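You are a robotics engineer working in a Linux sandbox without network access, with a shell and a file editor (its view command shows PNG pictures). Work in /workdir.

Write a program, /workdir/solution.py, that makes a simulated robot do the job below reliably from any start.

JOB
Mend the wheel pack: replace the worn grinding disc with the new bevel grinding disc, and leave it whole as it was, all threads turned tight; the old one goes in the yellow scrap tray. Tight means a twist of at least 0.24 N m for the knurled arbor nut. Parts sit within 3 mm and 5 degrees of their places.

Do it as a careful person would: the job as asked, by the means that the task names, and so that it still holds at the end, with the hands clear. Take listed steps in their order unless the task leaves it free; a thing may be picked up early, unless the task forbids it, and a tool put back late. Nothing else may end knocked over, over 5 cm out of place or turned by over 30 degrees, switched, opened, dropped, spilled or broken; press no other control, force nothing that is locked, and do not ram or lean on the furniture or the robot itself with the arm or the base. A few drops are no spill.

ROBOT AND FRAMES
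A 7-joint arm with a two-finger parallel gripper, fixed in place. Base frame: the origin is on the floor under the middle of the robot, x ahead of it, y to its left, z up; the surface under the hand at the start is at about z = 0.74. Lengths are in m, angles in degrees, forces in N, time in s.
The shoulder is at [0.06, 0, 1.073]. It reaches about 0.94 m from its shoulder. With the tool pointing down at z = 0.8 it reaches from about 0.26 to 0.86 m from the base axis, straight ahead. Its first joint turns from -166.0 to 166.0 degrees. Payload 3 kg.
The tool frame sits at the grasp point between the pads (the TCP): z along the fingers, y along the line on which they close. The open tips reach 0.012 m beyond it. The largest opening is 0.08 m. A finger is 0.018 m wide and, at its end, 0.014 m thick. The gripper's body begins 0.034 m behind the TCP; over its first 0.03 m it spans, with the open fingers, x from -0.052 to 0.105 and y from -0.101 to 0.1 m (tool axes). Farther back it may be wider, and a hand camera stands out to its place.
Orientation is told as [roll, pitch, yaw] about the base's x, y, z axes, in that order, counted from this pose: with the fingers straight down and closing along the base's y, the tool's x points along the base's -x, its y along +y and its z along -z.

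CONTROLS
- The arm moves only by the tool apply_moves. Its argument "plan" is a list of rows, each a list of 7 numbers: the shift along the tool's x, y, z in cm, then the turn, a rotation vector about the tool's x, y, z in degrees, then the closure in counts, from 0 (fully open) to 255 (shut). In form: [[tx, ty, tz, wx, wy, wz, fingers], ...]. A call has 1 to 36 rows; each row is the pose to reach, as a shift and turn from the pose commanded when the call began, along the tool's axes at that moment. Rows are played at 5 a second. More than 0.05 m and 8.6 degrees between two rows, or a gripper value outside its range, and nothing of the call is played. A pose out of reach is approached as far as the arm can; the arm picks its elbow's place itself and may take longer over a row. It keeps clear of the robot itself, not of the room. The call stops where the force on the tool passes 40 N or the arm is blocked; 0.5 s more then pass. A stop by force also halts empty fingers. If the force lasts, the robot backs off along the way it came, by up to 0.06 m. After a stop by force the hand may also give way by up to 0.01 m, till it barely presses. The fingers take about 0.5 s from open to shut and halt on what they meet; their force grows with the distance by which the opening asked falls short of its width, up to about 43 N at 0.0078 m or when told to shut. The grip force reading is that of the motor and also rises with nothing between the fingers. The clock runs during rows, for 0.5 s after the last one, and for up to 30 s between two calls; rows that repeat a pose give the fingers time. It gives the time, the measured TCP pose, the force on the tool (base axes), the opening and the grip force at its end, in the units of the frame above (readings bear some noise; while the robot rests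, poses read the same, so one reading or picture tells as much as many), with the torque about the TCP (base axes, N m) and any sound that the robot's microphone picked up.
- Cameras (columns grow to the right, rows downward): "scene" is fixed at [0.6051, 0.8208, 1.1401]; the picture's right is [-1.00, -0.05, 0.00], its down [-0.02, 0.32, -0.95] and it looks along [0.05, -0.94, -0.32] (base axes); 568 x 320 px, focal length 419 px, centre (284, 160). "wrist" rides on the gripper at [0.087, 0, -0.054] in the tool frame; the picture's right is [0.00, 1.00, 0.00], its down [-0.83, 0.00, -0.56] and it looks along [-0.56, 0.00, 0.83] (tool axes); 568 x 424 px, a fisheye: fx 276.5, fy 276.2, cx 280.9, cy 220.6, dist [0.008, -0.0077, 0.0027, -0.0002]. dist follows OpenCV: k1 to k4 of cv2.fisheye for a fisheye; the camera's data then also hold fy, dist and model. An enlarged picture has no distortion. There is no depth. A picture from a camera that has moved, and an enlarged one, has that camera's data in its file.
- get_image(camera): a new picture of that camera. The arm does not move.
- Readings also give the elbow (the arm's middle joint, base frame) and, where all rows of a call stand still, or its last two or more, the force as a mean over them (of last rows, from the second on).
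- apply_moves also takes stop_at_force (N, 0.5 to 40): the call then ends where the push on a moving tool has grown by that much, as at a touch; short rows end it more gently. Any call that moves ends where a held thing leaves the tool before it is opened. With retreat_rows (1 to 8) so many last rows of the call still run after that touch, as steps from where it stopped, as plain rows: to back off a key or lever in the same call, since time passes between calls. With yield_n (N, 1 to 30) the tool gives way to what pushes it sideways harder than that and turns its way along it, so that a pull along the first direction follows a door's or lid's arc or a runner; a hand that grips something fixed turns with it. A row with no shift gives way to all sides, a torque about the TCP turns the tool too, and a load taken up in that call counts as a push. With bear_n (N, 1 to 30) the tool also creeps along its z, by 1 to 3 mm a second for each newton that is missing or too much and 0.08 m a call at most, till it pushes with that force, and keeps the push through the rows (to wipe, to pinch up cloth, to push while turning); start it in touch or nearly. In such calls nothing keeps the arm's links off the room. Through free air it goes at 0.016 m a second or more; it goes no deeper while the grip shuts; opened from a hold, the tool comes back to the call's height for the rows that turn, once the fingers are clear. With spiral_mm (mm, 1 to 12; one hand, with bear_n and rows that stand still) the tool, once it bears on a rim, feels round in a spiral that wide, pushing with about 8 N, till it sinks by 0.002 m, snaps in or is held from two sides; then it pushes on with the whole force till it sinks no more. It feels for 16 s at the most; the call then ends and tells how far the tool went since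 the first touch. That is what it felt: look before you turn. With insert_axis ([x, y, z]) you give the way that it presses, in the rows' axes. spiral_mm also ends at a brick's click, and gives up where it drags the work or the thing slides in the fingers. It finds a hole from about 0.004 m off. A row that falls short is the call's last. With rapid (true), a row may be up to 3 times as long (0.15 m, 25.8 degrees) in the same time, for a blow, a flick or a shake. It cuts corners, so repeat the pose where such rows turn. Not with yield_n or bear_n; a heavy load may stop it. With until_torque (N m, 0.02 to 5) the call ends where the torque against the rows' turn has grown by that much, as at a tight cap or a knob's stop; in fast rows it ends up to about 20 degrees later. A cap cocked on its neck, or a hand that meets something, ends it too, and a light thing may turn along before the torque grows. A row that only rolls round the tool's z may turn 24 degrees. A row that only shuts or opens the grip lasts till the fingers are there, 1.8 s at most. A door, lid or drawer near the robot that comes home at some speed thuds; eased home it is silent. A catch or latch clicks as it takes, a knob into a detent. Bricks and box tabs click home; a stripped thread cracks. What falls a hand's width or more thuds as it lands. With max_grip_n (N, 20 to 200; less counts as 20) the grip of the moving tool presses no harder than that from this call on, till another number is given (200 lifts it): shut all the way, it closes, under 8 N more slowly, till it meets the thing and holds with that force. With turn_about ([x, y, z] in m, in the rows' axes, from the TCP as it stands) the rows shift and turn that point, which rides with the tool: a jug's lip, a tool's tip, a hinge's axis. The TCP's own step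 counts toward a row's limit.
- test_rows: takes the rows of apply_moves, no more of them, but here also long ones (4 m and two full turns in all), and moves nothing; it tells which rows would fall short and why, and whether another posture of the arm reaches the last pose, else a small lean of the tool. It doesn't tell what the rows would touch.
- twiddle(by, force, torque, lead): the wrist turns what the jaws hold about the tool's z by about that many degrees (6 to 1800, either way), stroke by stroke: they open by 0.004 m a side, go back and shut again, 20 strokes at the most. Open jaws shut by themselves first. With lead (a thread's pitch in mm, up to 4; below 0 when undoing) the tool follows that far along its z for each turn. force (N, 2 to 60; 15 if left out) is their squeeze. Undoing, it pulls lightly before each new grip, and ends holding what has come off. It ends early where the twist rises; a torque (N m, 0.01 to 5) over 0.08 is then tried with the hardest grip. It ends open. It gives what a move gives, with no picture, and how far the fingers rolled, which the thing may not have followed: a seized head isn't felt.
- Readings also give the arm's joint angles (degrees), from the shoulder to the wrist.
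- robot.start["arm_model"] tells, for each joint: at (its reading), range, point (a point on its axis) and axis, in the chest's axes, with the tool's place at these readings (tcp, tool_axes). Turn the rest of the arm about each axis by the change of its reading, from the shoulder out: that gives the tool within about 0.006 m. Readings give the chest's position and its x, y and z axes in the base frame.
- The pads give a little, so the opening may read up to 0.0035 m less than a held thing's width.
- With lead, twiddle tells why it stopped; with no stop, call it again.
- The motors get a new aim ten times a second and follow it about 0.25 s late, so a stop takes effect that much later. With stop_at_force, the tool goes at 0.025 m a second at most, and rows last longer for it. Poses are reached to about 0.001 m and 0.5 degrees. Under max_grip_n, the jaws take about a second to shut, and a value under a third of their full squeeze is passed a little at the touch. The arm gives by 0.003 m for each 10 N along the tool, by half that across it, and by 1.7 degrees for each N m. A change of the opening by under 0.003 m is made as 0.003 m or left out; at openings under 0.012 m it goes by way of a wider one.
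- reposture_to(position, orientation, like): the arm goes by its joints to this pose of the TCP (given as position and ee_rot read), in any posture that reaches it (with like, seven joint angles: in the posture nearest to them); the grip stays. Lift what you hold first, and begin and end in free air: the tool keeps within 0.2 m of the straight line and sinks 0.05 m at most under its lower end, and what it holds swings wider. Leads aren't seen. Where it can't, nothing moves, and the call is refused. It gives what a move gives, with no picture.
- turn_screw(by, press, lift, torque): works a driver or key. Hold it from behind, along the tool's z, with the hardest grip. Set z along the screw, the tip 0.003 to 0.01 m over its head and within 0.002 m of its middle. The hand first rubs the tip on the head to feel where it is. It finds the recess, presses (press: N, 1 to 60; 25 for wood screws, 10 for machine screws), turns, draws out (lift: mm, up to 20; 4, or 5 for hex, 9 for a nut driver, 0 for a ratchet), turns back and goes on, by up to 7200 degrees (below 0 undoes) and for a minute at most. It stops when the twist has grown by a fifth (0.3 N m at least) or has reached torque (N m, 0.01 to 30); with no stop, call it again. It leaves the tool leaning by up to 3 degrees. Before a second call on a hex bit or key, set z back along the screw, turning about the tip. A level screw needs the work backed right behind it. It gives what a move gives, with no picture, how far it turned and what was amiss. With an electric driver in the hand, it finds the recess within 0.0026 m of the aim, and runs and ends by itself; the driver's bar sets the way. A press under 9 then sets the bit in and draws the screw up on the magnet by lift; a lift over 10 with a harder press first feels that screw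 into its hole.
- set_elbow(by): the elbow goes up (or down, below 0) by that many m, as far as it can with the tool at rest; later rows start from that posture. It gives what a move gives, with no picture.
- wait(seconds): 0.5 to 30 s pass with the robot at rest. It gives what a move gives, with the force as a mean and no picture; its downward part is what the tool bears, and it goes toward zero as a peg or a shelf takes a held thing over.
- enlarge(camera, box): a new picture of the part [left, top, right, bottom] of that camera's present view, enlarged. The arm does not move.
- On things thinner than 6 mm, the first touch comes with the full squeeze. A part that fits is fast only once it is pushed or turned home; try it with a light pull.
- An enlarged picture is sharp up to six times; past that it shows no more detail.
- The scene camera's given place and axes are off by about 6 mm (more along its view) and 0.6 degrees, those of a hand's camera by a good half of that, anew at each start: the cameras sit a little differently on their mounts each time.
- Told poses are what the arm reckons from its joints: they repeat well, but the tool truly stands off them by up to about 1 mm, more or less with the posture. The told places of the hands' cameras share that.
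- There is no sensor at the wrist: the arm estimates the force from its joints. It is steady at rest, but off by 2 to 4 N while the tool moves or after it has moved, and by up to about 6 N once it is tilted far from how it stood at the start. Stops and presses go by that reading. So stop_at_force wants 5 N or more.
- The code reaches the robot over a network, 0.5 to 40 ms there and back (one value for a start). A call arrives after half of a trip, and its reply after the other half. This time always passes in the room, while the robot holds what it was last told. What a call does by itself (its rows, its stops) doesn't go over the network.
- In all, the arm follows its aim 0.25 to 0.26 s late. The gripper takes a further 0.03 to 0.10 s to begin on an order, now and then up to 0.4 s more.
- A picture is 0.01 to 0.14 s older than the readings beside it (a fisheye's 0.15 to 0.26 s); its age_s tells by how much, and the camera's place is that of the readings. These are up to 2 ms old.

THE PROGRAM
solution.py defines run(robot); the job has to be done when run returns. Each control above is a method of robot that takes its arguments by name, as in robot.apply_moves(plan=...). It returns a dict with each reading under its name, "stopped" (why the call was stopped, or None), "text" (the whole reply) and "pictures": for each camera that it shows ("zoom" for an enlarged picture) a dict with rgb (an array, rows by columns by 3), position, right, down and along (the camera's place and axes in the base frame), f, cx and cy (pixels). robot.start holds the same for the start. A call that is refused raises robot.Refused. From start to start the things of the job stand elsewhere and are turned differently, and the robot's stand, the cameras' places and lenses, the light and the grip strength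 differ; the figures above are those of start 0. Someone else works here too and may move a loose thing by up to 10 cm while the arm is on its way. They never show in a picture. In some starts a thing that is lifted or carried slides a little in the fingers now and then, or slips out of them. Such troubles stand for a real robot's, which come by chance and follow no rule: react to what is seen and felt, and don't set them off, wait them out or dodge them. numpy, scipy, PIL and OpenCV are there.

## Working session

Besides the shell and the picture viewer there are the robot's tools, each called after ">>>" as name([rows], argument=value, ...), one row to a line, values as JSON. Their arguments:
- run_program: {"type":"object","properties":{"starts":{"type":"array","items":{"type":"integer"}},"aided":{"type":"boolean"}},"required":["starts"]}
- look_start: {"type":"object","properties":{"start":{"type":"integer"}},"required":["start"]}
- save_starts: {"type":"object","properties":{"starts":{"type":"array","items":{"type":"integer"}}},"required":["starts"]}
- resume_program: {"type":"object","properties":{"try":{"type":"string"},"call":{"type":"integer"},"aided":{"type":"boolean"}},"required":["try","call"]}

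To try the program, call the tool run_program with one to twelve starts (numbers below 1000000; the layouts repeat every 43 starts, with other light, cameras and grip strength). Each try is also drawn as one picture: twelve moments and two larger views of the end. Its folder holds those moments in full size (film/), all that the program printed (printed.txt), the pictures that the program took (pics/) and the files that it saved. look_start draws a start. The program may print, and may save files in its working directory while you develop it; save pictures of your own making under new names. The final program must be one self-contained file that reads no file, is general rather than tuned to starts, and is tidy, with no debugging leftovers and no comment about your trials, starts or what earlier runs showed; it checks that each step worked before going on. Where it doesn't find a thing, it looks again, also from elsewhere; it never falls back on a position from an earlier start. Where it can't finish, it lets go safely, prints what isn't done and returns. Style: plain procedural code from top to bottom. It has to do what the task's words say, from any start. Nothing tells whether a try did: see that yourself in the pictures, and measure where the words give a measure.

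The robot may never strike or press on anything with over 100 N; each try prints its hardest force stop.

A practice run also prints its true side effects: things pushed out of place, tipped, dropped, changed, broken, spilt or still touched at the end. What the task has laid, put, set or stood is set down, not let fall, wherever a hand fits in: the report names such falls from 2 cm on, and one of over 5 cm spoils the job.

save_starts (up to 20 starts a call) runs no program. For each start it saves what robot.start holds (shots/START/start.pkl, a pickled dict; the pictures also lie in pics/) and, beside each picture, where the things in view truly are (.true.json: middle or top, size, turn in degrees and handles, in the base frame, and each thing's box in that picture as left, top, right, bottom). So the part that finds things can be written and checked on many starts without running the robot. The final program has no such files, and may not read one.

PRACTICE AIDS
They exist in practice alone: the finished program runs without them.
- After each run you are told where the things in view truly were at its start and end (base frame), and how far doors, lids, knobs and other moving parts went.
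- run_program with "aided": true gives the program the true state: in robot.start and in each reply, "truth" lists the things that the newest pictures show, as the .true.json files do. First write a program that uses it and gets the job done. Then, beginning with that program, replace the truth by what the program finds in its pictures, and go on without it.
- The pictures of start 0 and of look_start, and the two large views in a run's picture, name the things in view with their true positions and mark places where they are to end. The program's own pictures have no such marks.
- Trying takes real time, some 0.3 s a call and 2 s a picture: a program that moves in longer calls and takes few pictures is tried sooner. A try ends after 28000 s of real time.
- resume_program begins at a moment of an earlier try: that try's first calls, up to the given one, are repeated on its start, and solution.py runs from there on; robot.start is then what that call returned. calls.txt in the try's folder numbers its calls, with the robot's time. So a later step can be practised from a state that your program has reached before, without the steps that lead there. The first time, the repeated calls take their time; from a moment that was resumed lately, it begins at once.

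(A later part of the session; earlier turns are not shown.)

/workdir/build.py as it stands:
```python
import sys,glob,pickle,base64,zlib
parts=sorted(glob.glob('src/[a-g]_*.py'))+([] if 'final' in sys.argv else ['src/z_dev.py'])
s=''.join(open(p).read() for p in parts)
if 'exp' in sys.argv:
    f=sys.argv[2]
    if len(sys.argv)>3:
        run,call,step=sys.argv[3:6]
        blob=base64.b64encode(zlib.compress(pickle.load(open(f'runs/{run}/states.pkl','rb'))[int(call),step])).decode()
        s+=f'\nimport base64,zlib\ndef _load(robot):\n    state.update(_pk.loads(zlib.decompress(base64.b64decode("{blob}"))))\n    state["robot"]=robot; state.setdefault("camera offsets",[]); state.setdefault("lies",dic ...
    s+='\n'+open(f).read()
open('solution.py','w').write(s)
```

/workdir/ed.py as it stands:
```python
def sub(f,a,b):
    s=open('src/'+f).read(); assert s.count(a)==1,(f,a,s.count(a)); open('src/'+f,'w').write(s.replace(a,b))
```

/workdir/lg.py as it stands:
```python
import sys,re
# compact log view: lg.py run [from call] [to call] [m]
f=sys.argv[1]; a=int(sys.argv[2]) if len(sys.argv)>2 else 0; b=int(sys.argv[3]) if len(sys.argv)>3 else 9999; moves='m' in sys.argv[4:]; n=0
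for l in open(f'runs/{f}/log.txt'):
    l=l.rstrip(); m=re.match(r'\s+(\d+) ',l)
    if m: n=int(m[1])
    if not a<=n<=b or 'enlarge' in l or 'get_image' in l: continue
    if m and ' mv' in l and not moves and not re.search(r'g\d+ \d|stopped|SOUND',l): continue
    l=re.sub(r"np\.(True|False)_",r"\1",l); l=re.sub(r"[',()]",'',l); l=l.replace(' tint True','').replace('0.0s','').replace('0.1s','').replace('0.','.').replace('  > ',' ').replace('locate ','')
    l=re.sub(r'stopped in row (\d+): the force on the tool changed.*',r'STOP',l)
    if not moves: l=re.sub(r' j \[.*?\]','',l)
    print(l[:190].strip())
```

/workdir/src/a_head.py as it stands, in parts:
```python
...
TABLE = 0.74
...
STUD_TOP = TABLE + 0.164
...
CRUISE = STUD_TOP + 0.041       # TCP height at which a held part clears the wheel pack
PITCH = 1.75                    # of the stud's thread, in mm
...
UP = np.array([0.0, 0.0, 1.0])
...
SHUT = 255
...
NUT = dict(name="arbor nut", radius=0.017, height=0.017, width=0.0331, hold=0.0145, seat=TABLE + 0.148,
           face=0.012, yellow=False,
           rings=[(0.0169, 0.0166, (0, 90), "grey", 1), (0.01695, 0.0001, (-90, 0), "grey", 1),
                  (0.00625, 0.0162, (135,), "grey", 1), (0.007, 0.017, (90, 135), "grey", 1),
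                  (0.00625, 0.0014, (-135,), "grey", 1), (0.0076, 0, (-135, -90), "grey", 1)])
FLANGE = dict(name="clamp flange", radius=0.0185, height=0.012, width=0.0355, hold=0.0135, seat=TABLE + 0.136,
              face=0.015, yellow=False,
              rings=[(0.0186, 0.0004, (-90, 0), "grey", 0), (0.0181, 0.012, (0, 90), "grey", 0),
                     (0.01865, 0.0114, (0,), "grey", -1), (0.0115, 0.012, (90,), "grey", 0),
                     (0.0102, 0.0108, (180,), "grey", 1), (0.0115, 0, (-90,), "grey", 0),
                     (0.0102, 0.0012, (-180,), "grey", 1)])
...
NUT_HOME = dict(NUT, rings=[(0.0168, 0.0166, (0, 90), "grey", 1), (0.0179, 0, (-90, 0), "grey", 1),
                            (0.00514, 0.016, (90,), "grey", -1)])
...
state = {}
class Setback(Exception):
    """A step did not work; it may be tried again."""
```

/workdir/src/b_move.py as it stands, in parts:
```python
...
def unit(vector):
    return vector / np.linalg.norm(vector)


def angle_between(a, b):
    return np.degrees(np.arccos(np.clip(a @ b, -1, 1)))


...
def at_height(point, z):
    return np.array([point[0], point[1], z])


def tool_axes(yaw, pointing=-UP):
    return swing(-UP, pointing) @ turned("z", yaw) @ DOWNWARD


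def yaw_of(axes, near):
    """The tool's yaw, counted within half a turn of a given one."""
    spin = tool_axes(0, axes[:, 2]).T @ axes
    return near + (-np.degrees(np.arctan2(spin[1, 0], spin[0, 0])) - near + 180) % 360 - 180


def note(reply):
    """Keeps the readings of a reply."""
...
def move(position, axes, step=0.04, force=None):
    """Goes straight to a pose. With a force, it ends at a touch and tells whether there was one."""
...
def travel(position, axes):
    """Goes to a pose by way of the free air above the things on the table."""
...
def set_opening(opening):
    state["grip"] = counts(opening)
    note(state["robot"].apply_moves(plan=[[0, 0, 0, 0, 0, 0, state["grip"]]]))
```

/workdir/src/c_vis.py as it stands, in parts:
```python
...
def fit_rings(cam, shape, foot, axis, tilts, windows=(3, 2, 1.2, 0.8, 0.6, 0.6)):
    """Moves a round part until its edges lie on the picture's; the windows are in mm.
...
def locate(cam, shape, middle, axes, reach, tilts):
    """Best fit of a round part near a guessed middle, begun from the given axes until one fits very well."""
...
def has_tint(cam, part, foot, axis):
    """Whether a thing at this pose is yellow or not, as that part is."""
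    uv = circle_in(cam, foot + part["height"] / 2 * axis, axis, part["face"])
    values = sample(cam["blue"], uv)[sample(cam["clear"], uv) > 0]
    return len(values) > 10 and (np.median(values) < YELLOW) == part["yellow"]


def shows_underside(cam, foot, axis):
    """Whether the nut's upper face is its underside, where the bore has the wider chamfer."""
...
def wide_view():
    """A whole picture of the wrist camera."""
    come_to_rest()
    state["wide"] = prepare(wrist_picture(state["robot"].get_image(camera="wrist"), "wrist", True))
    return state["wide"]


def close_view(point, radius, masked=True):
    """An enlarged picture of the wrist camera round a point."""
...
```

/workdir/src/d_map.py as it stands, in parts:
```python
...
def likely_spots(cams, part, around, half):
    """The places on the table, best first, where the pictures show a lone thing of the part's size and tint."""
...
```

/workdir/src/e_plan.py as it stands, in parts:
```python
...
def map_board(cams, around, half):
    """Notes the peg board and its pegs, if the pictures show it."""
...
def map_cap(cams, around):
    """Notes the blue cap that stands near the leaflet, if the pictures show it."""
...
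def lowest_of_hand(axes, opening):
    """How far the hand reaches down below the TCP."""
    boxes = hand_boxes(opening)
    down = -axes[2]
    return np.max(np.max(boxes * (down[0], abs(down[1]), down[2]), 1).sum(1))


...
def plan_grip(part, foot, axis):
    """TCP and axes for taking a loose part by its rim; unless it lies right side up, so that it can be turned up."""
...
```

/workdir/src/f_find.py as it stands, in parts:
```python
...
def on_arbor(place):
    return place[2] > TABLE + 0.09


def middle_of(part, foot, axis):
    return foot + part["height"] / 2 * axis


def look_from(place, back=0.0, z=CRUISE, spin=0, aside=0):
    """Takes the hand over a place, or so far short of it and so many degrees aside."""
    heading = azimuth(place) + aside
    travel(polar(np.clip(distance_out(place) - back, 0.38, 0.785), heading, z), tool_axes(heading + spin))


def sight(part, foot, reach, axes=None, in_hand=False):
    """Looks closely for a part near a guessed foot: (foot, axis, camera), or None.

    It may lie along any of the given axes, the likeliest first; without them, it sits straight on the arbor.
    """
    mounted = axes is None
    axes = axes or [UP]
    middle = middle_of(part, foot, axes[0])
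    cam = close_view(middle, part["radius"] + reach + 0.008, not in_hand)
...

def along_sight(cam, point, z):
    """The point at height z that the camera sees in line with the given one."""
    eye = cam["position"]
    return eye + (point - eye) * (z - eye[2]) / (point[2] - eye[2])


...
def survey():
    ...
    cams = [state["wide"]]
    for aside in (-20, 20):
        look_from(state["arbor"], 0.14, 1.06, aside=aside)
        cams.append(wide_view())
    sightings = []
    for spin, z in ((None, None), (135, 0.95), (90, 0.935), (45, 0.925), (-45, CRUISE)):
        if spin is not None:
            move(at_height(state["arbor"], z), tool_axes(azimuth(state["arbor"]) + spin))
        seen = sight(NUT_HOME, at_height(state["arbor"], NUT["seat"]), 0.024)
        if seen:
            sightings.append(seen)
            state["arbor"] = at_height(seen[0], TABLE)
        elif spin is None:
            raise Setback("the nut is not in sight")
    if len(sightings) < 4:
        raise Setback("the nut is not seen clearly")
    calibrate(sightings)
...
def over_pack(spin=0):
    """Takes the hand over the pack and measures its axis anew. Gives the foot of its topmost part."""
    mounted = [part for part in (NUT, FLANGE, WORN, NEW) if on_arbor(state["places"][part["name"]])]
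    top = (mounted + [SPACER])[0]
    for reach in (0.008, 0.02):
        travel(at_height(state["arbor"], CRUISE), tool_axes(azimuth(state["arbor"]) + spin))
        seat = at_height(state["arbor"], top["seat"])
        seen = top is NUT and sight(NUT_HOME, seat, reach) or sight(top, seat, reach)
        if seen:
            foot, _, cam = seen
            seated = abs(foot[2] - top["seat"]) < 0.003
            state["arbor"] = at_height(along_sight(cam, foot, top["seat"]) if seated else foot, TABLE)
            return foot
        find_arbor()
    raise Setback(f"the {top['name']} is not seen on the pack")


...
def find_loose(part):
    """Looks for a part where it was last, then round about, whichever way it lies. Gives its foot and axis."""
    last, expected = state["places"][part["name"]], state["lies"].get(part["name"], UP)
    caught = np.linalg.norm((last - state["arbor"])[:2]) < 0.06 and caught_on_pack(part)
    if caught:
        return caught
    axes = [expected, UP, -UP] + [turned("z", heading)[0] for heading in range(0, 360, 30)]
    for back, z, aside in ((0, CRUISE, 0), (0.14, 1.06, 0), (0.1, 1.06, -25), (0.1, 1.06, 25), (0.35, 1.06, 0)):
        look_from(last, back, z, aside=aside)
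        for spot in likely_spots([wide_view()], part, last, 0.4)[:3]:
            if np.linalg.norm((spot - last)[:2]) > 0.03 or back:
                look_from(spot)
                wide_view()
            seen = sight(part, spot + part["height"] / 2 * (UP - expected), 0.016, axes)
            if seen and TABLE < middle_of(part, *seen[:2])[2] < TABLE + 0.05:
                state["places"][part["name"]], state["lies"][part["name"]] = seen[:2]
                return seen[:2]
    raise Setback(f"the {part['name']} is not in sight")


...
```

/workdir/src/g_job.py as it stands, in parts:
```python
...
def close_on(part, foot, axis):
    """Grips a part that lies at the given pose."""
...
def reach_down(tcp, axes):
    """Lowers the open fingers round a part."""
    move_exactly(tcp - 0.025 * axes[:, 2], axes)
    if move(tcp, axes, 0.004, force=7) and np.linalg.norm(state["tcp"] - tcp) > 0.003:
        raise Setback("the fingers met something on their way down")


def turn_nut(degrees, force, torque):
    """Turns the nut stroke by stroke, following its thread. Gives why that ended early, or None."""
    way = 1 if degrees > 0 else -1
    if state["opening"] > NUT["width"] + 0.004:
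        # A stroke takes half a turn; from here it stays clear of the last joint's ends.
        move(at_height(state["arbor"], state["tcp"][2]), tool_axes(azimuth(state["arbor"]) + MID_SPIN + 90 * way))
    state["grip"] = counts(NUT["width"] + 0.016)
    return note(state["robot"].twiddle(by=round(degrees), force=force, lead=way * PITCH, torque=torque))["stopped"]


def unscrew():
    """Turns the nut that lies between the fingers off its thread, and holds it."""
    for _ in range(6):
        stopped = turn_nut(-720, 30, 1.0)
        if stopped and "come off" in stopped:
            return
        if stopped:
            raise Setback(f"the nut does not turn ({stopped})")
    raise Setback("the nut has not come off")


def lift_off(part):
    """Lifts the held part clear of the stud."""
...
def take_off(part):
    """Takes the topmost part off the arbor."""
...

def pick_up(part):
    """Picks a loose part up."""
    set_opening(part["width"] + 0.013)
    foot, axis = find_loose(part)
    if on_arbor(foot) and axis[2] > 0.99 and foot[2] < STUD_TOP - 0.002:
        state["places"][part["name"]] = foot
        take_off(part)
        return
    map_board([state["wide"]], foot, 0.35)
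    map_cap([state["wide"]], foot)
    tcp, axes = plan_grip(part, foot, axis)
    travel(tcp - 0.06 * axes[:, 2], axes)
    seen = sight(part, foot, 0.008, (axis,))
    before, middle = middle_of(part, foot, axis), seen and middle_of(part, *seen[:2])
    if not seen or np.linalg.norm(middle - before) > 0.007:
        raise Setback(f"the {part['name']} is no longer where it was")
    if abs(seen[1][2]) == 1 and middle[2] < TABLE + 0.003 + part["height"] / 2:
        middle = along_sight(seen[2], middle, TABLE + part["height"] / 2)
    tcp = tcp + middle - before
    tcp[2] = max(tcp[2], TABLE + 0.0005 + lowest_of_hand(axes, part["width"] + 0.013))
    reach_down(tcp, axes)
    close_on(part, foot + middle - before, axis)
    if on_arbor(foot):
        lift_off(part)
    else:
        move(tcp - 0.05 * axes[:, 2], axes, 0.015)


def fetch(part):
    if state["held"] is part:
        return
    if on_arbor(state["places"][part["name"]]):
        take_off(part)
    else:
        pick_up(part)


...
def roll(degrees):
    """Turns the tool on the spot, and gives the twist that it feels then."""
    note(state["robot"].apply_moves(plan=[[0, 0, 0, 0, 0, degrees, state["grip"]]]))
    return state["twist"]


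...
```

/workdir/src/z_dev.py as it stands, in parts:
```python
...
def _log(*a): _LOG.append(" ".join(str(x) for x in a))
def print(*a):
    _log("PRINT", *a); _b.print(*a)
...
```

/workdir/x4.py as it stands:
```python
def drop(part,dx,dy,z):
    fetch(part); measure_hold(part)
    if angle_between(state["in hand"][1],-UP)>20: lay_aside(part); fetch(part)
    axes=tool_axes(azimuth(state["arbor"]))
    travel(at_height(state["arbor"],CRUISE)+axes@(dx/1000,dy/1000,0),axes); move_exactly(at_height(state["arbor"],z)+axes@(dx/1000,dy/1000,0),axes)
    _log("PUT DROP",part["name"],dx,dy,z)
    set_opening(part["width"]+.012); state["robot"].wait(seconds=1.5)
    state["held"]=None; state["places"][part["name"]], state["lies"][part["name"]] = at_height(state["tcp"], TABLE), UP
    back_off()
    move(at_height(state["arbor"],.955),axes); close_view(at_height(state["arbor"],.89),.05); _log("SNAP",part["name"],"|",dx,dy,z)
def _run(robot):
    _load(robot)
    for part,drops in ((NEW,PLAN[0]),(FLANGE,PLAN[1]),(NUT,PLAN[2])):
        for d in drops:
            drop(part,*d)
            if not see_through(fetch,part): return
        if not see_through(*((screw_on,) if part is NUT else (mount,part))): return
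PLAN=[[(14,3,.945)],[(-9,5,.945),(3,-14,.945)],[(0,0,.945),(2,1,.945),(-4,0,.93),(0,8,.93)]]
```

```bash
cd /workdir && python - <<'E'
from ed import sub
s=open('src/f_find.py').read()
a=s.index('def sight('); b=s.index('def along_sight')
s=s[:a]+'''def is_reversed(cam, part, foot, axis, guess):
    """Whether a loose part lies the other way round than its fit says; where that doesn't show, the guess holds."""
    if abs(axis[2]) > 0.6 and part is not NUT:
        return part is FLANGE and axis[2] < 0       # the flange is alike on both sides
    if abs(axis[2]) > 0.9 and abs(unit(cam["position"] - foot) @ axis) > 0.6 and not on_arbor(foot):
        return shows_underside(cam, foot, axis) == (axis[2] > 0)
    return axis @ guess < -0.8


def sight(part, foot, reach, axes=None, in_hand=False):
    """Looks closely for a part near a guessed foot: (foot, axis, camera), or None.

    It may lie along any of the given axes, the likeliest first; without them, it sits straight on the arbor.
    """
    mounted = axes is None
    axes = axes or [UP]
    middle = middle_of(part, foot, axes[0])
    cam = close_view(middle, part["radius"] + reach + 0.008, not in_hand)
    shape = part
    if on_arbor(foot) and not in_hand and part is not NUT:
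        stud = [(0.0065 if z > 0.146 else 0.0105, TABLE + z - foot[2]) for z in np.arange(0.164, 0.122, -0.005)]
        shape = dict(part, covers=part.get("covers", []) + stud)
    fits = [locate(cam, NUT_HOME, middle, axes, reach, False)] if part is NUT and mounted else []
    if not fits or fits[0][2] < 0.85:
        fits.append(locate(cam, shape, middle, axes, reach, not mounted))
    foot, axis, share = max(fits, key=lambda fit: fit[2])
    if share < 0.62 or np.linalg.norm(foot - middle) > reach + 0.04 or not has_tint(cam, part, foot, axis):
        return None
    if in_hand or mounted:
        return foot, axis, cam
    flat = np.sign(axis[2]) * UP
    if angle_between(axis, flat) < np.degrees(0.0015 / part["radius"]):
        foot, axis, _ = fit_rings(cam, shape, foot, flat, False, (0.8, 0.6, 0.6))
    if is_reversed(cam, part, foot, axis, axes[0]):
        foot, axis = foot + part["height"] * axis, -axis
    return foot, axis, cam


'''+s[b:]
open('src/f_find.py','w').write(s)
sub('f_find.py','sight(NUT_HOME, at_height','sight(NUT, at_height')
sub('f_find.py','''        seat = at_height(state["arbor"], top["seat"])
        seen = top is NUT and sight(NUT_HOME, seat, reach) or sight(top, seat, reach)
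''','''        seen = sight(top, at_height(state["arbor"], top["seat"]), reach)
''')
sub('f_find.py','''    for back, z, aside in ((0, CRUISE, 0), (0.14, 1.06, 0), (0.1, 1.06, -25), (0.1, 1.06, 25), (0.35, 1.06, 0)):
        look_from(last, back, z, aside=aside)
        for spot in likely_spots([wide_view()], part, last, 0.4)[:3]:
            if''','''    tried = []
    for back, z, aside in ((0, CRUISE, 0), (0.14, 1.06, 0), (0.1, 1.06, -25), (0.1, 1.06, 25), (0.35, 1.06, 0)):
        look_from(last, back, z, aside=aside)
        spots = likely_spots([wide_view()], part, last, 0.5)
        for spot in [spot for spot in spots if all(np.linalg.norm(spot - old) > 0.015 for old in tried)][:4]:
            tried.append(spot)
            if''')
sub('g_job.py','''    return note(state["robot"].twiddle(by=round(degrees), force=force, lead=way * PITCH, torque=torque))["stopped"]
''','''    stopped = note(state["robot"].twiddle(by=round(degrees), force=force, lead=way * PITCH, torque=torque))["stopped"]
    if not stopped and np.linalg.norm((state["tcp"] - state["arbor"])[:2]) > 0.0025:
        raise Setback("the nut turns off centre")
    return stopped
''')
sub('g_job.py','''    for _ in range(6):
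        stopped = turn_nut(-720, 30, 1.0)''','''    for _ in range(10):
        stopped = turn_nut(-360, 30, 1.0)''')
sub('g_job.py','''    for _ in range(6):
        turns = np.clip((state["tcp"][2] - lowest) / PITCH * 1000, 0.5, 2)''','''    for _ in range(10):
        turns = np.clip((state["tcp"][2] - lowest) / PITCH * 1000, 0.5, 1)''')
s=open('src/g_job.py').read()
a=s.index('def pick_up('); b=s.index('def fetch')
s=s[:a]+'''def hover_over(part, foot, axis):
    """Takes the hand close over a loose part, ready to grip. Gives the grip's TCP, the part's foot and its axis."""
    for _ in range(3):
        tcp, axes = plan_grip(part, foot, axis)
        travel(tcp - 0.06 * axes[:, 2], axes)
        seen = sight(part, foot, 0.01, [axis])
        if not seen:
            break
        before, middle = middle_of(part, foot, axis), middle_of(part, *seen[:2])
        if abs(seen[1][2]) == 1 and middle[2] < TABLE + 0.003 + part["height"] / 2:
            middle = along_sight(seen[2], middle, TABLE + part["height"] / 2)
        if np.linalg.norm(middle - before) < 0.006 and angle_between(axis, seen[1]) < 10:
            return tcp + middle - before, foot + middle - before, axis
        foot, axis = seen[:2]
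    raise Setback(f"the {part['name']} is no longer where it was")


def pick_up(part):
    """Picks a loose part up."""
    set_opening(part["width"] + 0.013)
    foot, axis = find_loose(part)
    if on_arbor(foot) and axis[2] > 0.99 and foot[2] < STUD_TOP - 0.002:
        state["places"][part["name"]] = foot
        take_off(part)
        return
    map_board([state["wide"]], foot, 0.35)
    map_cap([state["wide"]], foot)
    tcp, foot, axis = hover_over(part, foot, axis)
    axes = tool_axes(yaw_of(state["aimed axes"], 0), state["aimed axes"][:, 2])
    tcp[2] = max(tcp[2], TABLE + 0.0005 + lowest_of_hand(axes, part["width"] + 0.013))
    reach_down(tcp, axes)
    close_on(part, foot, axis)
    if on_arbor(foot):
        lift_off(part)
    else:
        move(tcp - 0.05 * axes[:, 2], axes, 0.015)


'''+s[b:]
s=s.replace('''    tcp, foot, axis = hover_over(part, foot, axis)
    axes = tool_axes(yaw_of(state["aimed axes"], 0), state["aimed axes"][:, 2])
''','''    tcp, axes, foot, axis = hover_over(part, foot, axis)
''').replace("return tcp + middle - before, foot","return tcp + middle - before, axes, foot").replace('''    """Takes the hand close over a loose part, ready to grip. Gives the grip's TCP, the part's foot and its axis."""''','''    """Takes the hand close over a loose part. Gives the TCP and axes of the grip, and the part's foot and axis."""''')
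open('src/g_job.py','w').write(s)
E
sed -i 's/^PLAN=.*/PLAN=[[],[],[(0,0,.945),(2,1,.945),(-4,0,.93),(0,8,.93),(3,-5,.93)]]/; s/^    fetch(part); measure_hold(part)/    see_through(fetch,part); measure_hold(part)/; s/if angle_between(state\["in hand"\]\[1\],-UP)>20: lay_aside(part); fetch(part)/if angle_between(state["in hand"][1],-UP)>20: see_through(lay_aside,part); see_through(fetch,part)/; s/((NEW,PLAN\[0\]),(FLANGE,PLAN\[1\]),(NUT,PLAN\[2\]))/((NUT,PLAN[2]),)/' x4.py
python build.py exp x4.py 016_start0 167 screw_on && python -c "import solution" && echo ok
```

```text
ok
```

>>> resume_program(try="016_start0", call=167)

```text
start 0: the program ran to its end; ended at 629 s after 83 calls; force stops 0; side effects: none; picture: runs/029_start0/film.png
truly, at the start (base frame, m): grinding arbor middle [0.619, 0.014, 0.822], turned -79.0 degrees; blue spacer middle [0.619, 0.014, 0.792], turned -79.0 degrees; flat grinding disc middle [0.619, 0.014, 0.804], turned -79.0 degrees; red spacer middle [0.619, 0.014, 0.817], turned -79.0 degrees; conical grinding disc middle [0.619, 0.014, 0.834], turned -79.0 degrees; purple spacer middle [0.619, 0.014, 0.853], turned -79.0 degrees; bevel grinding disc middle [0.755, -0.247, 0.759], turned 98.0 degrees; clamp flange middle [0.619, 0.014, 0.882], turned -79.0 degrees; knurled arbor nut middle [0.619, 0.014, 0.896], turned -79.0 degrees; worn grinding disc middle [0.619, 0.014, 0.869], turned -79.0 degrees; yellow scrap tray top [0.613, 0.195, 0.744], turned -117.0 degrees
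truly, at the end (base frame, m): grinding arbor middle [0.613, 0.013, 0.822], turned 61.0 degrees; blue spacer middle [0.613, 0.013, 0.792], turned 52.0 degrees; flat grinding disc middle [0.613, 0.013, 0.804], turned 50.0 degrees; red spacer middle [0.613, 0.013, 0.817], turned 50.0 degrees; conical grinding disc middle [0.613, 0.013, 0.834], turned 50.0 degrees; purple spacer middle [0.613, 0.013, 0.853], turned 50.0 degrees; bevel grinding disc middle [0.613, 0.013, 0.869], turned -104.0 degrees; clamp flange middle [0.613, 0.013, 0.882], turned 46.0 degrees; knurled arbor nut middle [0.613, 0.013, 0.907], turned 102.0 degrees; worn grinding disc middle [0.612, 0.193, 0.751], turned -71.0 degrees; yellow scrap tray top [0.613, 0.195, 0.744], turned -117.0 degrees; scrap tray middle [0.613, 0.195, 0.754], turned -117.0 degrees; blue sealing cap middle [0.847, -0.025, 0.758], turned -100.0 degrees; peg board middle [0.737, -0.248, 0.752], turned -115.0 degrees; leaflet middle [1.001, 0.099, 0.873], turned -95.0 degrees
Setback: the nut does not turn (it turns too hard, or the strokes slip, at about 0.82 N m).
Setback: the nut does not turn (it turns too hard, or the strokes slip, at about 0.82 N m).
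Setback: the nut turns off centre.
Setback: the nut does not turn (it turns too hard, or the strokes slip, at about 0.80 N m).
sim time 629.3 calls 250
```

```bash
cd /workdir && python lg.py 029_start0 167 700 m | grep -v "match_s\|test_rows\|SNAP\|STEP\|measure_hold\|mv7 g" | sed 's/ e-*\.[0-9]*//; s/ t[0-9]* / /; s/ j \[.*\]//; s/ *\.[0-9]s$//' | cut -c1-170 | awk '/DROP/{p=1} p' | head -70; grep twiddle runs/029_start0/log.txt | cut -c1-260
```

```text
PUT DROP arbor nut 0 0 .945
191 mv1 g111  [.6184 .0132 .9455] [-.3 -.2 1.4] F [.2 .4 -1.0] Tz -.04 o .0451
193 mv1 g111  [.6184 .0132 .9454] [-.3 -.2 1.4] F [.3 .4 -1.0] Tz -.05 o .0451
194 mv1 g111  [.6181 .0136 .9547] [.1 .3 1.4] F [1.0 1.5 -2.5] Tz -.07 o .0451
197 mv1 g108  [.6182 .0135 .9546] [.1 .4 1.4] F [.9 1.4 -2.5] Tz -.07 o .0451
198 mv1 g108  [.6186 .0133 .9452] [.2 -.2 1.4] F [.5 1.8 .0] Tz -.05 o .0451
arbor nut [.6196 .0143 .8987] tilt .4 share 1.00
203 mv1 g104  [.6187 .0133 .945] [.2 -.2 1.4] F [.6 1.8 -.2] Tz -.06 o .048
arbor nut [.6212 .0124 .8967] tilt .0 share .80
arbor nut [.6195 .0139 .8984] tilt .0 share 1.00
over_pack [.6195 .0139 .8984] [.6195 .0139 .74]
207 mv1 g104  [.6192 .0147 .9376] [-.1 .1 -43.8] F [.6 1.1 -1.9] Tz -.1 o .048
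208 mv1 g104  [.6199 .0137 .9377] [.0 -.5 -43.3] F [.3 1.2 -2.8] Tz -.08 o .048
210 mv1 g104  [.6193 .0138 .913] [-.1 .1 -43.8] F [1.2 1.0 .1] Tz -.15 o .048
211 twiddle {by: -360 force: 30 lead: -1.75 torque: 1.0} [.6174 .0166 .9162] [.0 -.2 99.7] F [-.4 1.0 -2.2] o .0512 -283.0 it turns too hard or the
PRINT Setback: the nut does not turn it turns too hard or the strokes slip at about .82 N m.
212 mv1 g91  [.6174 .0166 .9162] [.0 -.2 99.7] F [-.4 1.0 -2.1] Tz -.15 o .0512
213 mv3 g91  [.617 .0163 .9451] [.0 -.2 99.7] F [.5 1.4 -2.2] Tz -.1 o .0512
214 mv1 g104  [.617 .0163 .9451] [.0 -.2 99.7] F [.5 1.5 -2.2] Tz -.1 o .0474
215 mv20 g104  [.62 .0141 .9451] [.0 -.2 -44.1] F [-.2 .4 -1.4] Tz -.05 o .0474
arbor nut [.6193 .0132 .8968] tilt .0 share .74
arbor nut [.6177 .0147 .8985] tilt .0 share 1.00
over_pack [.6177 .0147 .8985] [.6177 .0147 .74]
218 mv1 g104  [.6173 .014 .9377] [.3 .2 -43.3] F [.5 -.2 -1.1] Tz -.05 o .0474
219 mv1 g104  [.6175 .0152 .9378] [-.4 .2 -43.8] F [.6 .0 -1.3] Tz -.07 o .0474
221 mv1 g104  [.6178 .0151 .9136] [-.1 -.1 -43.3] F [.1 .2 -.6] Tz -.09 o .0474
222 twiddle {by: -360 force: 30 lead: -1.75 torque: 1.0} [.6181 .0143 .916] [-.1 .0 92.4] F [.3 .9 -1.7] o .0515 -277.0 it turns too hard or the s
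PRINT Setback: the nut does not turn it turns too hard or the strokes slip at about .82 N m.
223 mv1 g90  [.6181 .0143 .916] [-.1 .0 92.4] F [.4 1.0 -1.7] Tz -.14 o .0515
224 mv3 g90  [.6177 .0146 .9453] [-.1 .0 92.4] F [.3 1.1 -1.7] Tz -.17 o .0515
225 mv1 g104  [.6177 .0146 .9453] [-.1 .0 92.4] F [.3 1.2 -1.5] Tz -.18 o .0474
226 mv19 g104  [.6179 .0155 .9446] [-.1 -.2 -43.9] F [-.4 .1 -2.1] Tz -.16 o .0474
arbor nut [.62 .014 .897] tilt .0 share .71
arbor nut [.6184 .0156 .8987] tilt .0 share 1.00
over_pack [.6184 .0156 .8987] [.6184 .0156 .74]
229 mv1 g104  [.618 .0155 .9385] [.1 .2 -43.4] F [.1 1.2 -1.6] Tz -.07 o .0474
231 mv1 g104  [.6187 .0149 .9137] [-.3 -.2 -43.4] F [-.7 1.4 -1.0] Tz -.06 o .0474
232 twiddle {by: -360 force: 30 lead: -1.75 torque: 1.0} [.6168 .0159 .916] [.0 .5 136.2] F [1.7 -.1 -2.4] o .0506 -36.0 None
233 mv22 g98  [.6181 .0162 .9161] [-.3 -.1 -22.0] F [1.2 1.7 -2.3] Tz -.16 o .0506
234 mv3 g98  [.6187 .0152 .9165] [.1 .1 -43.4] F [.5 .6 -2.0] Tz -.16 o .0506
235 twiddle {by: -360 force: 30 lead: -1.75 torque: 1.0} [.6164 .0167 .9192] [.0 -.1 135.9] F [.0 1.9 -1.8] o .0506 -36.0 None
236 mv22 g98  [.6179 .0158 .9192] [.0 -.3 -28.5] F [-.5 -.5 -1.6] Tz -.19 o .0506
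237 mv2 g98  [.6184 .0153 .9194] [.2 .4 -43.3] F [-1.1 1.4 -1.2] Tz -.06 o .0506
238 twiddle {by: -360 force: 30 lead: -1.75 torque: 1.0} [.6149 .0156 .9231] [.4 -.2 137.0] F [.0 2.5 -1.3] o .0509 -36.0 None
PRINT Setback: the nut turns off centre.
239 mv1 g92  [.6149 .0156 .923] [.4 -.2 137.0] F [.0 2.4 -1.2] Tz -.07 o .0509
240 mv3 g92  [.615 .0152 .9449] [.4 -.2 137.0] F [-.4 .8 -.9] Tz -.11 o .0509
241 mv1 g104  [.615 .0151 .9449] [.4 -.2 137.0] F [-.3 .7 -1.0] Tz -.09 o .047
242 mv22 g104  [.6177 .0161 .9451] [.1 .0 -21.9] F [-.4 .8 -3.0] Tz -.22 o .047
243 mv3 g104  [.6187 .0147 .9454] [.1 -.1 -43.6] F [-.8 .8 -2.7] Tz -.18 o .047
arbor nut [.6175 .0135 .8969] tilt .0 share .80
arbor nut [.6159 .015 .8987] tilt .0 share .99
over_pack [.6159 .015 .8987] [.6159 .015 .74]
246 mv1 g104  [.6159 .0152 .9382] [-.3 .3 -43.3] F [-.1 .3 -1.4] Tz -.22 o .047
247 mv1 g104  [.6158 .0152 .9383] [.1 -.1 -43.3] F [.5 .5 -2.0] Tz -.26 o .047
249 mv1 g104  [.6159 .0146 .9126] [.1 .0 -43.3] F [1.4 1.3 -.2] Tz -.16 o .047
250 twiddle {by: -360 force: 30 lead: -1.75 torque: 1.0} [.6126 .0145 .9146] [.0 .2 92.8] F [.1 1.0 -1.3] o .0512 -278.0 it turns too hard or the
PRINT Setback: the nut does not turn it turns too hard or the strokes slip at about .80 N m.
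    211 t434 twiddle {'by': -360, 'force': 30, 'lead': -1.75, 'torque': 1.0} [0.6174, 0.0166, 0.9162] [0.0, -0.2, 99.7] F [-0.4, 1.0, -2.2] o 0.0512 j [-23, 15, 25, 125, -9, 41, -92] e-0.03 -283.0 it turns too hard, or the strokes slip, at about 0.82 N m
    222 t480 twiddle {'by': -360, 'force': 30, 'lead': -1.75, 'torque': 1.0} [0.6181, 0.0143, 0.916] [-0.1, 0.0, 92.4] F [0.3, 0.9, -1.7] o 0.0515 j [-24, 16, 26, 125, -10, 41, -84] e-0.03 -277.0 it turns too hard, or the strokes slip, at about 0.82 N m
    232 t517 twiddle {'by': -360, 'force': 30, 'lead': -1.75, 'torque': 1.0} [0.6168, 0.0159, 0.916] [0.0, 0.5, 136.2] F [1.7, -0.1, -2.4] o 0.0506 j [-28, 16, 30, 125, -13, 41, -126] e-0.04 -360.0 None
    235 t551 twiddle {'by': -360, 'force': 30, 'lead': -1.75, 'torque': 1.0} [0.6164, 0.0167, 0.9192] [0.0, -0.1, 135.9] F [0.0, 1.9, -1.8] o 0.0506 j [-30, 16, 32, 125, -12, 42, -126] e-0.04 -360.0 None
    238 t582 twiddle {'by': -360, 'force': 30, 'lead': -1.75, 'torque': 1.0} [0.6149, 0.0156, 0.9231] [0.4, -0.2, 137.0] F [0.0, 2.5, -1.3] o 0.0509 j [-32, 16, 34, 125, -13, 43, -126] e-0.05 -360.0 None
    250 t629 twiddle {'by': -360, 'force': 30, 'lead': -1.75, 'torque': 1.0} [0.6126, 0.0145, 0.9146] [0.0, 0.2, 92.8] F [0.1, 1.0, -1.3] o 0.0512 j [-23, 15, 24, 126, -10, 41, -85] e-0.03 -278.0 it turns too hard, or the strokes slip, at about 0.80 N m
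```

```bash
cd /workdir && cat > x5.py <<'E'
def _run(robot):
    state.update({"robot": robot, "held": None, "grip": 104, "aim": np.zeros(3), "things": {}, "lies": {}, "camera offsets": []})
    note(robot.wait(seconds=.5)); state["arbor"]=at_height(state["tcp"],TABLE)
    set_opening(0)
    for i in range(6): roll(-3)
    for i in range(12): roll(5)
    set_opening(.048); move(state["tcp"],tool_axes(170)); set_opening(0)
    note(robot.apply_moves(plan=[[0, 0, 0, 0, 0, 7.5 * row, SHUT] for row in range(1, 9)], bear_n=6))
    note(robot.twiddle(by=360,force=20,lead=1.75,torque=.3))
    move(state["tcp"],tool_axes(-45))
    note(robot.twiddle(by=-720,force=20,lead=-1.75,torque=.3))
E
python build.py exp x5.py && python -c "import solution" && echo ok
```

```text
ok
```

>>> resume_program(try="029_start0", call=210)

```text
start 0: the program ran to its end; ended at 501 s after 28 calls; force stops 0; side effects: none; picture: runs/030_start0/film.png
truly, at the start (base frame, m): grinding arbor middle [0.619, 0.014, 0.822], turned -79.0 degrees; blue spacer middle [0.619, 0.014, 0.792], turned -79.0 degrees; flat grinding disc middle [0.619, 0.014, 0.804], turned -79.0 degrees; red spacer middle [0.619, 0.014, 0.817], turned -79.0 degrees; conical grinding disc middle [0.619, 0.014, 0.834], turned -79.0 degrees; purple spacer middle [0.619, 0.014, 0.853], turned -79.0 degrees; bevel grinding disc middle [0.755, -0.247, 0.759], turned 98.0 degrees; clamp flange middle [0.619, 0.014, 0.882], turned -79.0 degrees; knurled arbor nut middle [0.619, 0.014, 0.896], turned -79.0 degrees; worn grinding disc middle [0.619, 0.014, 0.869], turned -79.0 degrees; yellow scrap tray top [0.613, 0.195, 0.744], turned -117.0 degrees
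truly, at the end (base frame, m): grinding arbor middle [0.619, 0.014, 0.822], turned -79.0 degrees; blue spacer middle [0.619, 0.014, 0.792], turned -79.0 degrees; flat grinding disc middle [0.619, 0.014, 0.804], turned -79.0 degrees; red spacer middle [0.619, 0.014, 0.817], turned -79.0 degrees; conical grinding disc middle [0.619, 0.014, 0.834], turned -79.0 degrees; purple spacer middle [0.619, 0.014, 0.853], turned -79.0 degrees; bevel grinding disc middle [0.619, 0.014, 0.869], turned 128.0 degrees; clamp flange middle [0.619, 0.014, 0.882], turned -78.0 degrees; knurled arbor nut middle [0.619, 0.014, 0.907], turned -132.0 degrees; worn grinding disc middle [0.612, 0.193, 0.751], turned -71.0 degrees; yellow scrap tray top [0.613, 0.195, 0.744], turned -117.0 degrees; scrap tray middle [0.613, 0.195, 0.754], turned -117.0 degrees; blue sealing cap middle [0.847, -0.025, 0.758], turned -100.0 degrees; peg board middle [0.737, -0.248, 0.752], turned -115.0 degrees; leaflet middle [1.001, 0.099, 0.873], turned -95.0 degrees
sim time 500.8 calls 28
```

```bash
cd /workdir && python lg.py 030_start0 0 700 m | sed 's/ e-*\.[0-9]*//; s/ t[0-9]* / /; s/ j \[.*\]//; s/ *\.[0-9]s$//' | cut -c1-190; grep -h "come off" runs/01[67]*/log.txt | cut -c1-200 | head -4
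```

```text
2 mv1 g255  [.62 .0132 .9132] [.0 .1 -43.5] F [.9 -1.9 -.7] Tz -.15 o .0333
3 mv1 g255  [.62 .0133 .9132] [.0 .1 -41.4] F [1.4 -1.9 -.7] Tz -.61 o .0333
4 mv1 g255  [.6194 .014 .9131] [.0 .1 -38.5] F [.3 -1.1 -.9] Tz -.69 o .0336
5 mv1 g255  [.6192 .0141 .9131] [.0 .2 -35.5] F [-1.8 .1 .1] Tz -.58 o .0336
6 mv1 g255  [.6199 .0137 .9131] [.0 .2 -32.2] F [-.7 -.5 -1.1] Tz -.38 o .0333
7 mv1 g255  [.62 .0136 .9132] [.0 .2 -29.0] F [.4 .4 -1.0] Tz -.33 o .0333
8 mv1 g255  [.6201 .0137 .9132] [.0 .2 -25.6] F [.3 .5 -.9] Tz -.15 o .033
9 mv1 g255  [.6201 .0136 .9132] [.0 .2 -3.6] F [-.4 .3 -1.2] Tz -.05 o .033
10 mv1 g255  [.62 .0136 .9132] [.0 .2 -35.6] F [-.1 .4 -1.3] Tz .01 o .033
11 mv1 g255  [.62 .0135 .9131] [.0 .2 -4.6] F [.1 1.1 -.3] Tz -.01 o .033
12 mv1 g255  [.6199 .0134 .9131] [.0 .2 -45.6] F [-.6 .4 -.5] Tz -.04 o .033
13 mv1 g255  [.6198 .0134 .9131] [.0 .2 -5.3] F [-.7 -2.8 -1.0] Tz .01 o .033
14 mv1 g255  [.6198 .0133 .9131] [.0 .1 -55.4] F [-.2 -2.6 -1.3] Tz -.03 o .033
15 mv1 g255  [.6197 .0133 .913] [.0 .1 -6.5] F [.5 -2.6 -.7] Tz .04 o .033
16 mv1 g255  [.6196 .0132 .913] [.0 .1 -65.6] F [.0 -3.2 -.4] Tz .02 o .033
17 mv1 g255  [.6195 .0132 .913] [.1 .1 -7.6] F [.7 -1.8 .3] Tz -.09 o .033
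18 mv1 g255  [.6193 .0132 .913] [.1 .1 -75.5] F [.8 -2.5 .0] Tz -.11 o .033
19 mv1 g255  [.6192 .0131 .9129] [.0 .1 -8.6] F [-3.0 -2.6 -.4] Tz -.12 o .033
20 mv1 g255  [.6191 .0131 .9129] [.1 .1 -85.4] F [-3.7 -2.1 -.6] Tz -.15 o .033
21 mv1 g102  [.6191 .0131 .9129] [.1 .1 -85.4] F [-.5 .6 -1.4] Tz -.15 o .048
22 mv22 g102  [.6201 .0137 .9134] [.1 .3 75.3] F [-1.2 2.3 -.8] Tz -.03 o .048
23 mv13 g102  [.6195 .0137 .9131] [-.1 .1 17.0] F [.7 .1 -.4] Tz -.21 o .048
24 mv1 g255  [.6196 .0138 .9131] [-.1 .1 169.9] F [.9 .1 -.5] Tz -.19 o .0336
25 mv8 g255  [.6193 .0134 .9128] [-.2 .0 109.7] F [-2.4 2.2 7.2] Tz -.11 o .0336
26 twiddle {by: 360 force: 20 lead: 1.75 torque: .3} [.6191 .0144 .9111] [.2 .1 -7.4] F [-.5 .9 -.8] o .0518 36.0 None
27 mv4 g255  [.619 .0144 .9112] [.2 .1 -44.8] F [.7 .5 .2] Tz -.06 o .0336
28 twiddle {by: -720 force: 20 lead: -1.75 torque: .3} [.6184 .0148 .9149] [-.4 -.1 135.2] F [-1.3 1.1 -1.3] o .0518 -72.0 None
    42 t218 twiddle {'by': -720, 'force': 30, 'lead': -1.75, 'torque': 1.0} [0.6198, 0.0151, 0.921] [0.1, -0.2, -133.5] F [0.4, 2.0, -2.1] o 0.0333 j [-47, 21, 49, 124, -23, 45, -209] e-0.08 -270.0 it
    42 t222 twiddle {'by': -720, 'force': 30, 'lead': -1.75, 'torque': 1.0} [0.541, 0.6019, 0.9198] [0.1, -0.2, -103.6] F [0.0, -0.1, -2.5] o 0.0328 j [30, 58, 39, 61, -34, 71, -192] e-0.06 -250.0 it 
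    42 t220 twiddle {'by': -720, 'force': 30, 'lead': -1.75, 'torque': 1.0} [0.2874, 0.4268, 0.921] [-0.3, -0.1, -72.8] F [-0.1, -0.1, 0.0] o 0.0326 j [-19, 19, 80, 139, -28, 42, -205] e-0.10 -270.0 i
    43 t224 twiddle {'by': -720, 'force': 30, 'lead': -1.75, 'torque': 1.0} [0.4853, 0.6732, 0.9202] [-0.1, -0.3, -107.5] F [-0.5, 0.5, -2.2] o 0.0328 j [45, 65, 30, 43, -28, 78, -187] e-0.03 -240.0 i
```

```bash
cd /workdir && grep -H "twiddle {'by': -" runs/01[67]*/log.txt runs/028*/log.txt| sed "s/runs.//; s/.log.txt://; s/{.*}//; s/ j \[.*\] e[-.0-9]*//; s/,//g" | cut -c1-150 | awk '/start1 |start0 |start6 /'; cat runs/030_start0/calls.txt | tail -3 | cut -c1-300; ls runs/030_start0
```

```text
016_start0    33 t84 twiddle  [0.6196 0.0139 0.9071] [0.1 0.3 136.8] F [0.5 0.2 -1.9] o 0.0515 -720.0 None
016_start0    36 t143 twiddle  [0.6194 0.014 0.9111] [0.2 -0.5 136.8] F [-0.1 1.9 -2.2] o 0.0512 -720.0 None
016_start0    39 t202 twiddle  [0.6193 0.0139 0.9148] [0.0 -0.6 136.7] F [0.4 0.4 -2.6] o 0.0512 -720.0 None
016_start0    42 t218 twiddle  [0.6198 0.0151 0.921] [0.1 -0.2 -133.5] F [0.4 2.0 -2.1] o 0.0333 -270.0 it has come off its thread and is still held
017_start1    33 t88 twiddle  [0.5403 0.6026 0.906] [0.0 0.2 -173.6] F [-0.5 -0.4 -1.2] o 0.0517 -720.0 None
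017_start1    36 t147 twiddle  [0.5405 0.6024 0.9107] [-0.4 0.7 -172.9] F [0.3 0.6 -1.0] o 0.0508 -720.0 None
017_start1    39 t206 twiddle  [0.5405 0.6026 0.9146] [0.8 0.3 -173.2] F [0.1 0.3 -0.9] o 0.0506 -720.0 None
017_start1    42 t222 twiddle  [0.541 0.6019 0.9198] [0.1 -0.2 -103.6] F [0.0 -0.1 -2.5] o 0.0328 -250.0 it has come off its thread and is still held
017_start6    34 t88 twiddle  [0.543 0.5298 0.9067] [0.6 0.0 -176.7] F [1.3 -1.1 2.5] o 0.0515 -720.0 None
017_start6    37 t148 twiddle  [0.5419 0.5296 0.9104] [-0.5 -0.1 -177.1] F [-0.2 -0.6 1.8] o 0.0515 -720.0 None
017_start6    40 t206 twiddle  [0.5428 0.5298 0.9145] [-0.2 0.3 -176.9] F [-0.7 -0.9 2.5] o 0.0515 -720.0 None
017_start6    43 t222 twiddle  [0.542 0.5298 0.92] [-0.2 -0.5 -97.2] F [-0.4 -1.6 -1.7] o 0.0337 -260.0 it has come off its thread and is still held
028_start0    379 t560 twiddle  [0.6158 0.0106 0.9205] [-0.1 0.0 -133.6] F [-0.6 0.7 -3.1] o 0.0336 -270.0 it has come off its thread and is still hel
028_start0    409 t655 twiddle  [0.621 -0.0212 0.9181] [0.7 -0.6 -115.1] F [-4.9 -6.8 4.8] o 0.0 -720.0 the grip shut on nothing
028_start0    431 t702 twiddle  [0.6239 -0.0034 0.9178] [0.1 0.0 -135.5] F [-0.1 0.6 -4.8] o 0.0336 -450.0 it has come off its thread and is still hel
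236 446.7 s twiddle
237 448.0 s apply_moves
238 500.8 s twiddle
calls.txt
film
film.png
log.txt
printed.txt
solution.py
states.pkl
```

```bash
cd /workdir && cat > x5.py <<'E'
def _run(robot):
    state.update({"robot": robot, "held": None, "grip": 100, "aim": np.zeros(3), "things": {}, "lies": {}, "camera offsets": []})
    note(robot.wait(seconds=.5)); state["arbor"]=at_height(state["tcp"],TABLE)
    for s in range(4):
        set_opening(.048); move(at_height(state["arbor"],state["tcp"][2]),tool_axes(-60)); set_opening(0)
        for i in range(10):
            y=note(robot.apply_moves(plan=[[0,0,-.012*k/2,0,0,-10*k,255] for k in (1,2)],until_torque=.35))
            if y["stopped"]: break
        z=state["tcp"][2]
        t=move(state["tcp"]+.006*UP,state["axes"],.002,force=10)
        _log("PULL",t,state["tcp"][2]-z)
        if not t or y["stopped"]: break
    if t:
        t=move(state["tcp"]+.012*UP,state["axes"],.002,force=25)
        _log("PULL25",t,state["tcp"][2]-z)
E
python build.py exp x5.py && python -c "import solution" && echo ok
```

```text
ok
```

>>> resume_program(try="030_start0", call=236)

```text
start 0: the program ran to its end; ended at 499 s after 45 calls; force stops 0; side effects: pack nut is still touched; picture: runs/031_start0/film.png
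truly, at the start (base frame, m): grinding arbor middle [0.619, 0.014, 0.822], turned -79.0 degrees; blue spacer middle [0.619, 0.014, 0.792], turned -79.0 degrees; flat grinding disc middle [0.619, 0.014, 0.804], turned -79.0 degrees; red spacer middle [0.619, 0.014, 0.817], turned -79.0 degrees; conical grinding disc middle [0.619, 0.014, 0.834], turned -79.0 degrees; purple spacer middle [0.619, 0.014, 0.853], turned -79.0 degrees; bevel grinding disc middle [0.755, -0.247, 0.759], turned 98.0 degrees; clamp flange middle [0.619, 0.014, 0.882], turned -79.0 degrees; knurled arbor nut middle [0.619, 0.014, 0.896], turned -79.0 degrees; worn grinding disc middle [0.619, 0.014, 0.869], turned -79.0 degrees; yellow scrap tray top [0.613, 0.195, 0.744], turned -117.0 degrees
truly, at the end (base frame, m): grinding arbor middle [0.619, 0.014, 0.822], turned -79.0 degrees; blue spacer middle [0.619, 0.014, 0.792], turned -79.0 degrees; flat grinding disc middle [0.619, 0.014, 0.804], turned -79.0 degrees; red spacer middle [0.619, 0.014, 0.817], turned -79.0 degrees; conical grinding disc middle [0.619, 0.014, 0.834], turned -79.0 degrees; purple spacer middle [0.619, 0.014, 0.853], turned -79.0 degrees; bevel grinding disc middle [0.619, 0.014, 0.869], turned 128.0 degrees; clamp flange middle [0.619, 0.014, 0.882], turned -78.0 degrees; knurled arbor nut middle [0.619, 0.014, 0.913], turned 84.0 degrees; worn grinding disc middle [0.612, 0.193, 0.751], turned -71.0 degrees; yellow scrap tray top [0.613, 0.195, 0.744], turned -117.0 degrees; scrap tray middle [0.613, 0.195, 0.754], turned -117.0 degrees; blue sealing cap middle [0.847, -0.025, 0.758], turned -100.0 degrees; peg board middle [0.737, -0.248, 0.752], turned -115.0 degrees; leaflet middle [1.001, 0.099,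 0.873], turned -95.0 degrees
sim time 499.0 calls 45
```

>>> resume_program(try="016_start0", call=36)

```text
start 0: the program ran to its end; ended at 219 s after 61 calls; force stops 0; side effects: pack nut is still touched; picture: runs/032_start0/film.png
truly, at the start (base frame, m): grinding arbor middle [0.619, 0.014, 0.822], turned -79.0 degrees; blue spacer middle [0.619, 0.014, 0.792], turned -79.0 degrees; flat grinding disc middle [0.619, 0.014, 0.804], turned -79.0 degrees; red spacer middle [0.619, 0.014, 0.817], turned -79.0 degrees; conical grinding disc middle [0.619, 0.014, 0.834], turned -79.0 degrees; purple spacer middle [0.619, 0.014, 0.853], turned -79.0 degrees; bevel grinding disc middle [0.755, -0.247, 0.759], turned 98.0 degrees; clamp flange middle [0.619, 0.014, 0.882], turned -79.0 degrees; knurled arbor nut middle [0.619, 0.014, 0.896], turned -79.0 degrees; worn grinding disc middle [0.619, 0.014, 0.869], turned -79.0 degrees; yellow scrap tray top [0.613, 0.195, 0.744], turned -117.0 degrees
truly, at the end (base frame, m): grinding arbor middle [0.619, 0.014, 0.822], turned -79.0 degrees; blue spacer middle [0.619, 0.014, 0.792], turned -79.0 degrees; flat grinding disc middle [0.619, 0.014, 0.804], turned -79.0 degrees; red spacer middle [0.619, 0.014, 0.817], turned -79.0 degrees; conical grinding disc middle [0.619, 0.014, 0.834], turned -79.0 degrees; purple spacer middle [0.619, 0.014, 0.853], turned -79.0 degrees; bevel grinding disc middle [0.755, -0.247, 0.759], turned 98.0 degrees; clamp flange middle [0.619, 0.014, 0.882], turned -79.0 degrees; knurled arbor nut middle [0.62, 0.013, 0.913], turned -2.0 degrees; worn grinding disc middle [0.619, 0.014, 0.869], turned -79.0 degrees; yellow scrap tray top [0.613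, 0.195, 0.744], turned -117.0 degrees; scrap tray middle [0.613, 0.195, 0.754], turned -117.0 degrees; blue sealing cap middle [0.847, -0.025, 0.758], turned -100.0 degrees; peg board middle [0.737, -0.248, 0.752], turned -115.0 degrees; leaflet middle [1.001, 0.099, 0.873], turned -95.0 degrees
sim time 218.8 calls 61
```

```bash
cd /workdir && for r in 031 032; do python - <<E
import re
o=[]
for l in open('runs/${r}_start0/log.txt'):
    m=re.search(r'mv2 g255  \[\S+ \S+ (\S+)\] \[\S+ \S+ (\S+)\] F \[\S+ \S+ (\S+)\] Tz (\S+) .* e\S+ (.*)',l)
    if m: o.append('%s/%.0f/%s%s'%(m[3],float(m[2]),m[4],'!' if m[5].strip() else ''))
    if l.startswith('PULL'): o.append(l.strip()[:22]+'\n')
print(' '.join(o))
E
done
```

```text
0.9/-40/-0.01 -0.2/-20/-0.08 -1.1/-0/-0.15 -2.2/20/-0.1 -1.0/40/-0.13 -1.5/60/-0.2 -0.6/80/-0.12 -0.3/100/-0.12 -0.6/120/-0.17 -1.0/140/-0.02 PULL True 0.0
 -1.5/-40/-0.01 -1.4/-20/-0.11 -3.4/0/-0.04 -1.9/20/-0.09 -2.9/40/-0.23 -2.2/60/-0.03 -1.5/80/-0.16 -1.7/100/-0.2 -0.2/120/-0.1 -2.3/140/-0.16 PULL True 0.0
 -1.2/-40/-0.12 -2.5/-20/-0.1 -1.3/0/-0.1 -1.8/20/-0.07 -1.6/40/-0.1 -1.2/60/-0.11 -2.2/80/-0.15 -2.7/100/-0.1 -2.1/120/-0.22 -1.8/140/-0.22 PULL False 0.006599999

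-1.5/-40/-0.07 -0.5/-20/-0.03 -2.0/-0/-0.1 -1.6/20/-0.04 -0.8/40/-0.05 -1.0/60/-0.13 -1.1/80/-0.12 -1.1/100/-0.02 -1.4/120/-0.19 -1.4/140/-0.12 PULL True 0.0
 -0.7/-40/-0.03 -1.5/-20/-0.01 -2.7/0/-0.05 -1.6/20/0.05 -1.3/40/0.04 -0.9/60/-0.07 -0.5/80/-0.05 -1.3/100/-0.16 -1.3/120/-0.04 -2.0/140/-0.14 PULL True 0.0
 -1.8/-40/-0.02 0.3/-20/-0.08 -2.4/1/0.03 -1.2/20/-0.09 -1.7/41/-0.05 -2.2/60/0.02 -2.1/81/0.03 -1.9/100/-0.02 -3.3/120/-0.1 -3.2/140/0.03 PULL True 0.0
 -1.3/-40/-0.12 -0.7/-20/-0.05 -1.4/0/-0.11 -0.2/20/-0.11 -2.4/40/-0.15 -1.8/60/-0.12 -1.4/80/-0.11 -1.2/100/-0.13 -0.3/120/-0.12 -1.5/140/-0.01 PULL False 0.006300000
```

```bash
cd /workdir && cat > x5.py <<'E'
def _run(robot):
    state.update({"robot": robot, "held": None, "grip": 100, "aim": np.zeros(3), "things": {}, "lies": {}, "camera offsets": []})
    note(robot.wait(seconds=.5)); state["arbor"]=at_height(state["tcp"],TABLE)
    def T(d,f,t):
        try: r=turn_nut(d,f,t)
        except Setback as e: r=str(e)
        return r
    def free(tag):
        z=state["tcp"][2]; set_opening(0); t=move(state["tcp"]+.008*UP,state["axes"],.002,force=10); _log("PULL",tag,t)
        move(at_height(state["arbor"],.9128),state["axes"],.002,force=6); set_opening(.048); robot.wait(seconds=1)
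    if "come off" not in (T(-810,30,.3) or ""): T(-360,30,.3)
    free("a")
    T(-360,30,.3); free("b")
    for d in (90,180,360):
        move(at_height(state["arbor"],.9128),state["axes"])
        T(d,20,.3); T(-900,30,.3); free(d)
E
python build.py exp x5.py && python -c "import solution" && echo ok
```

```text
ok
```

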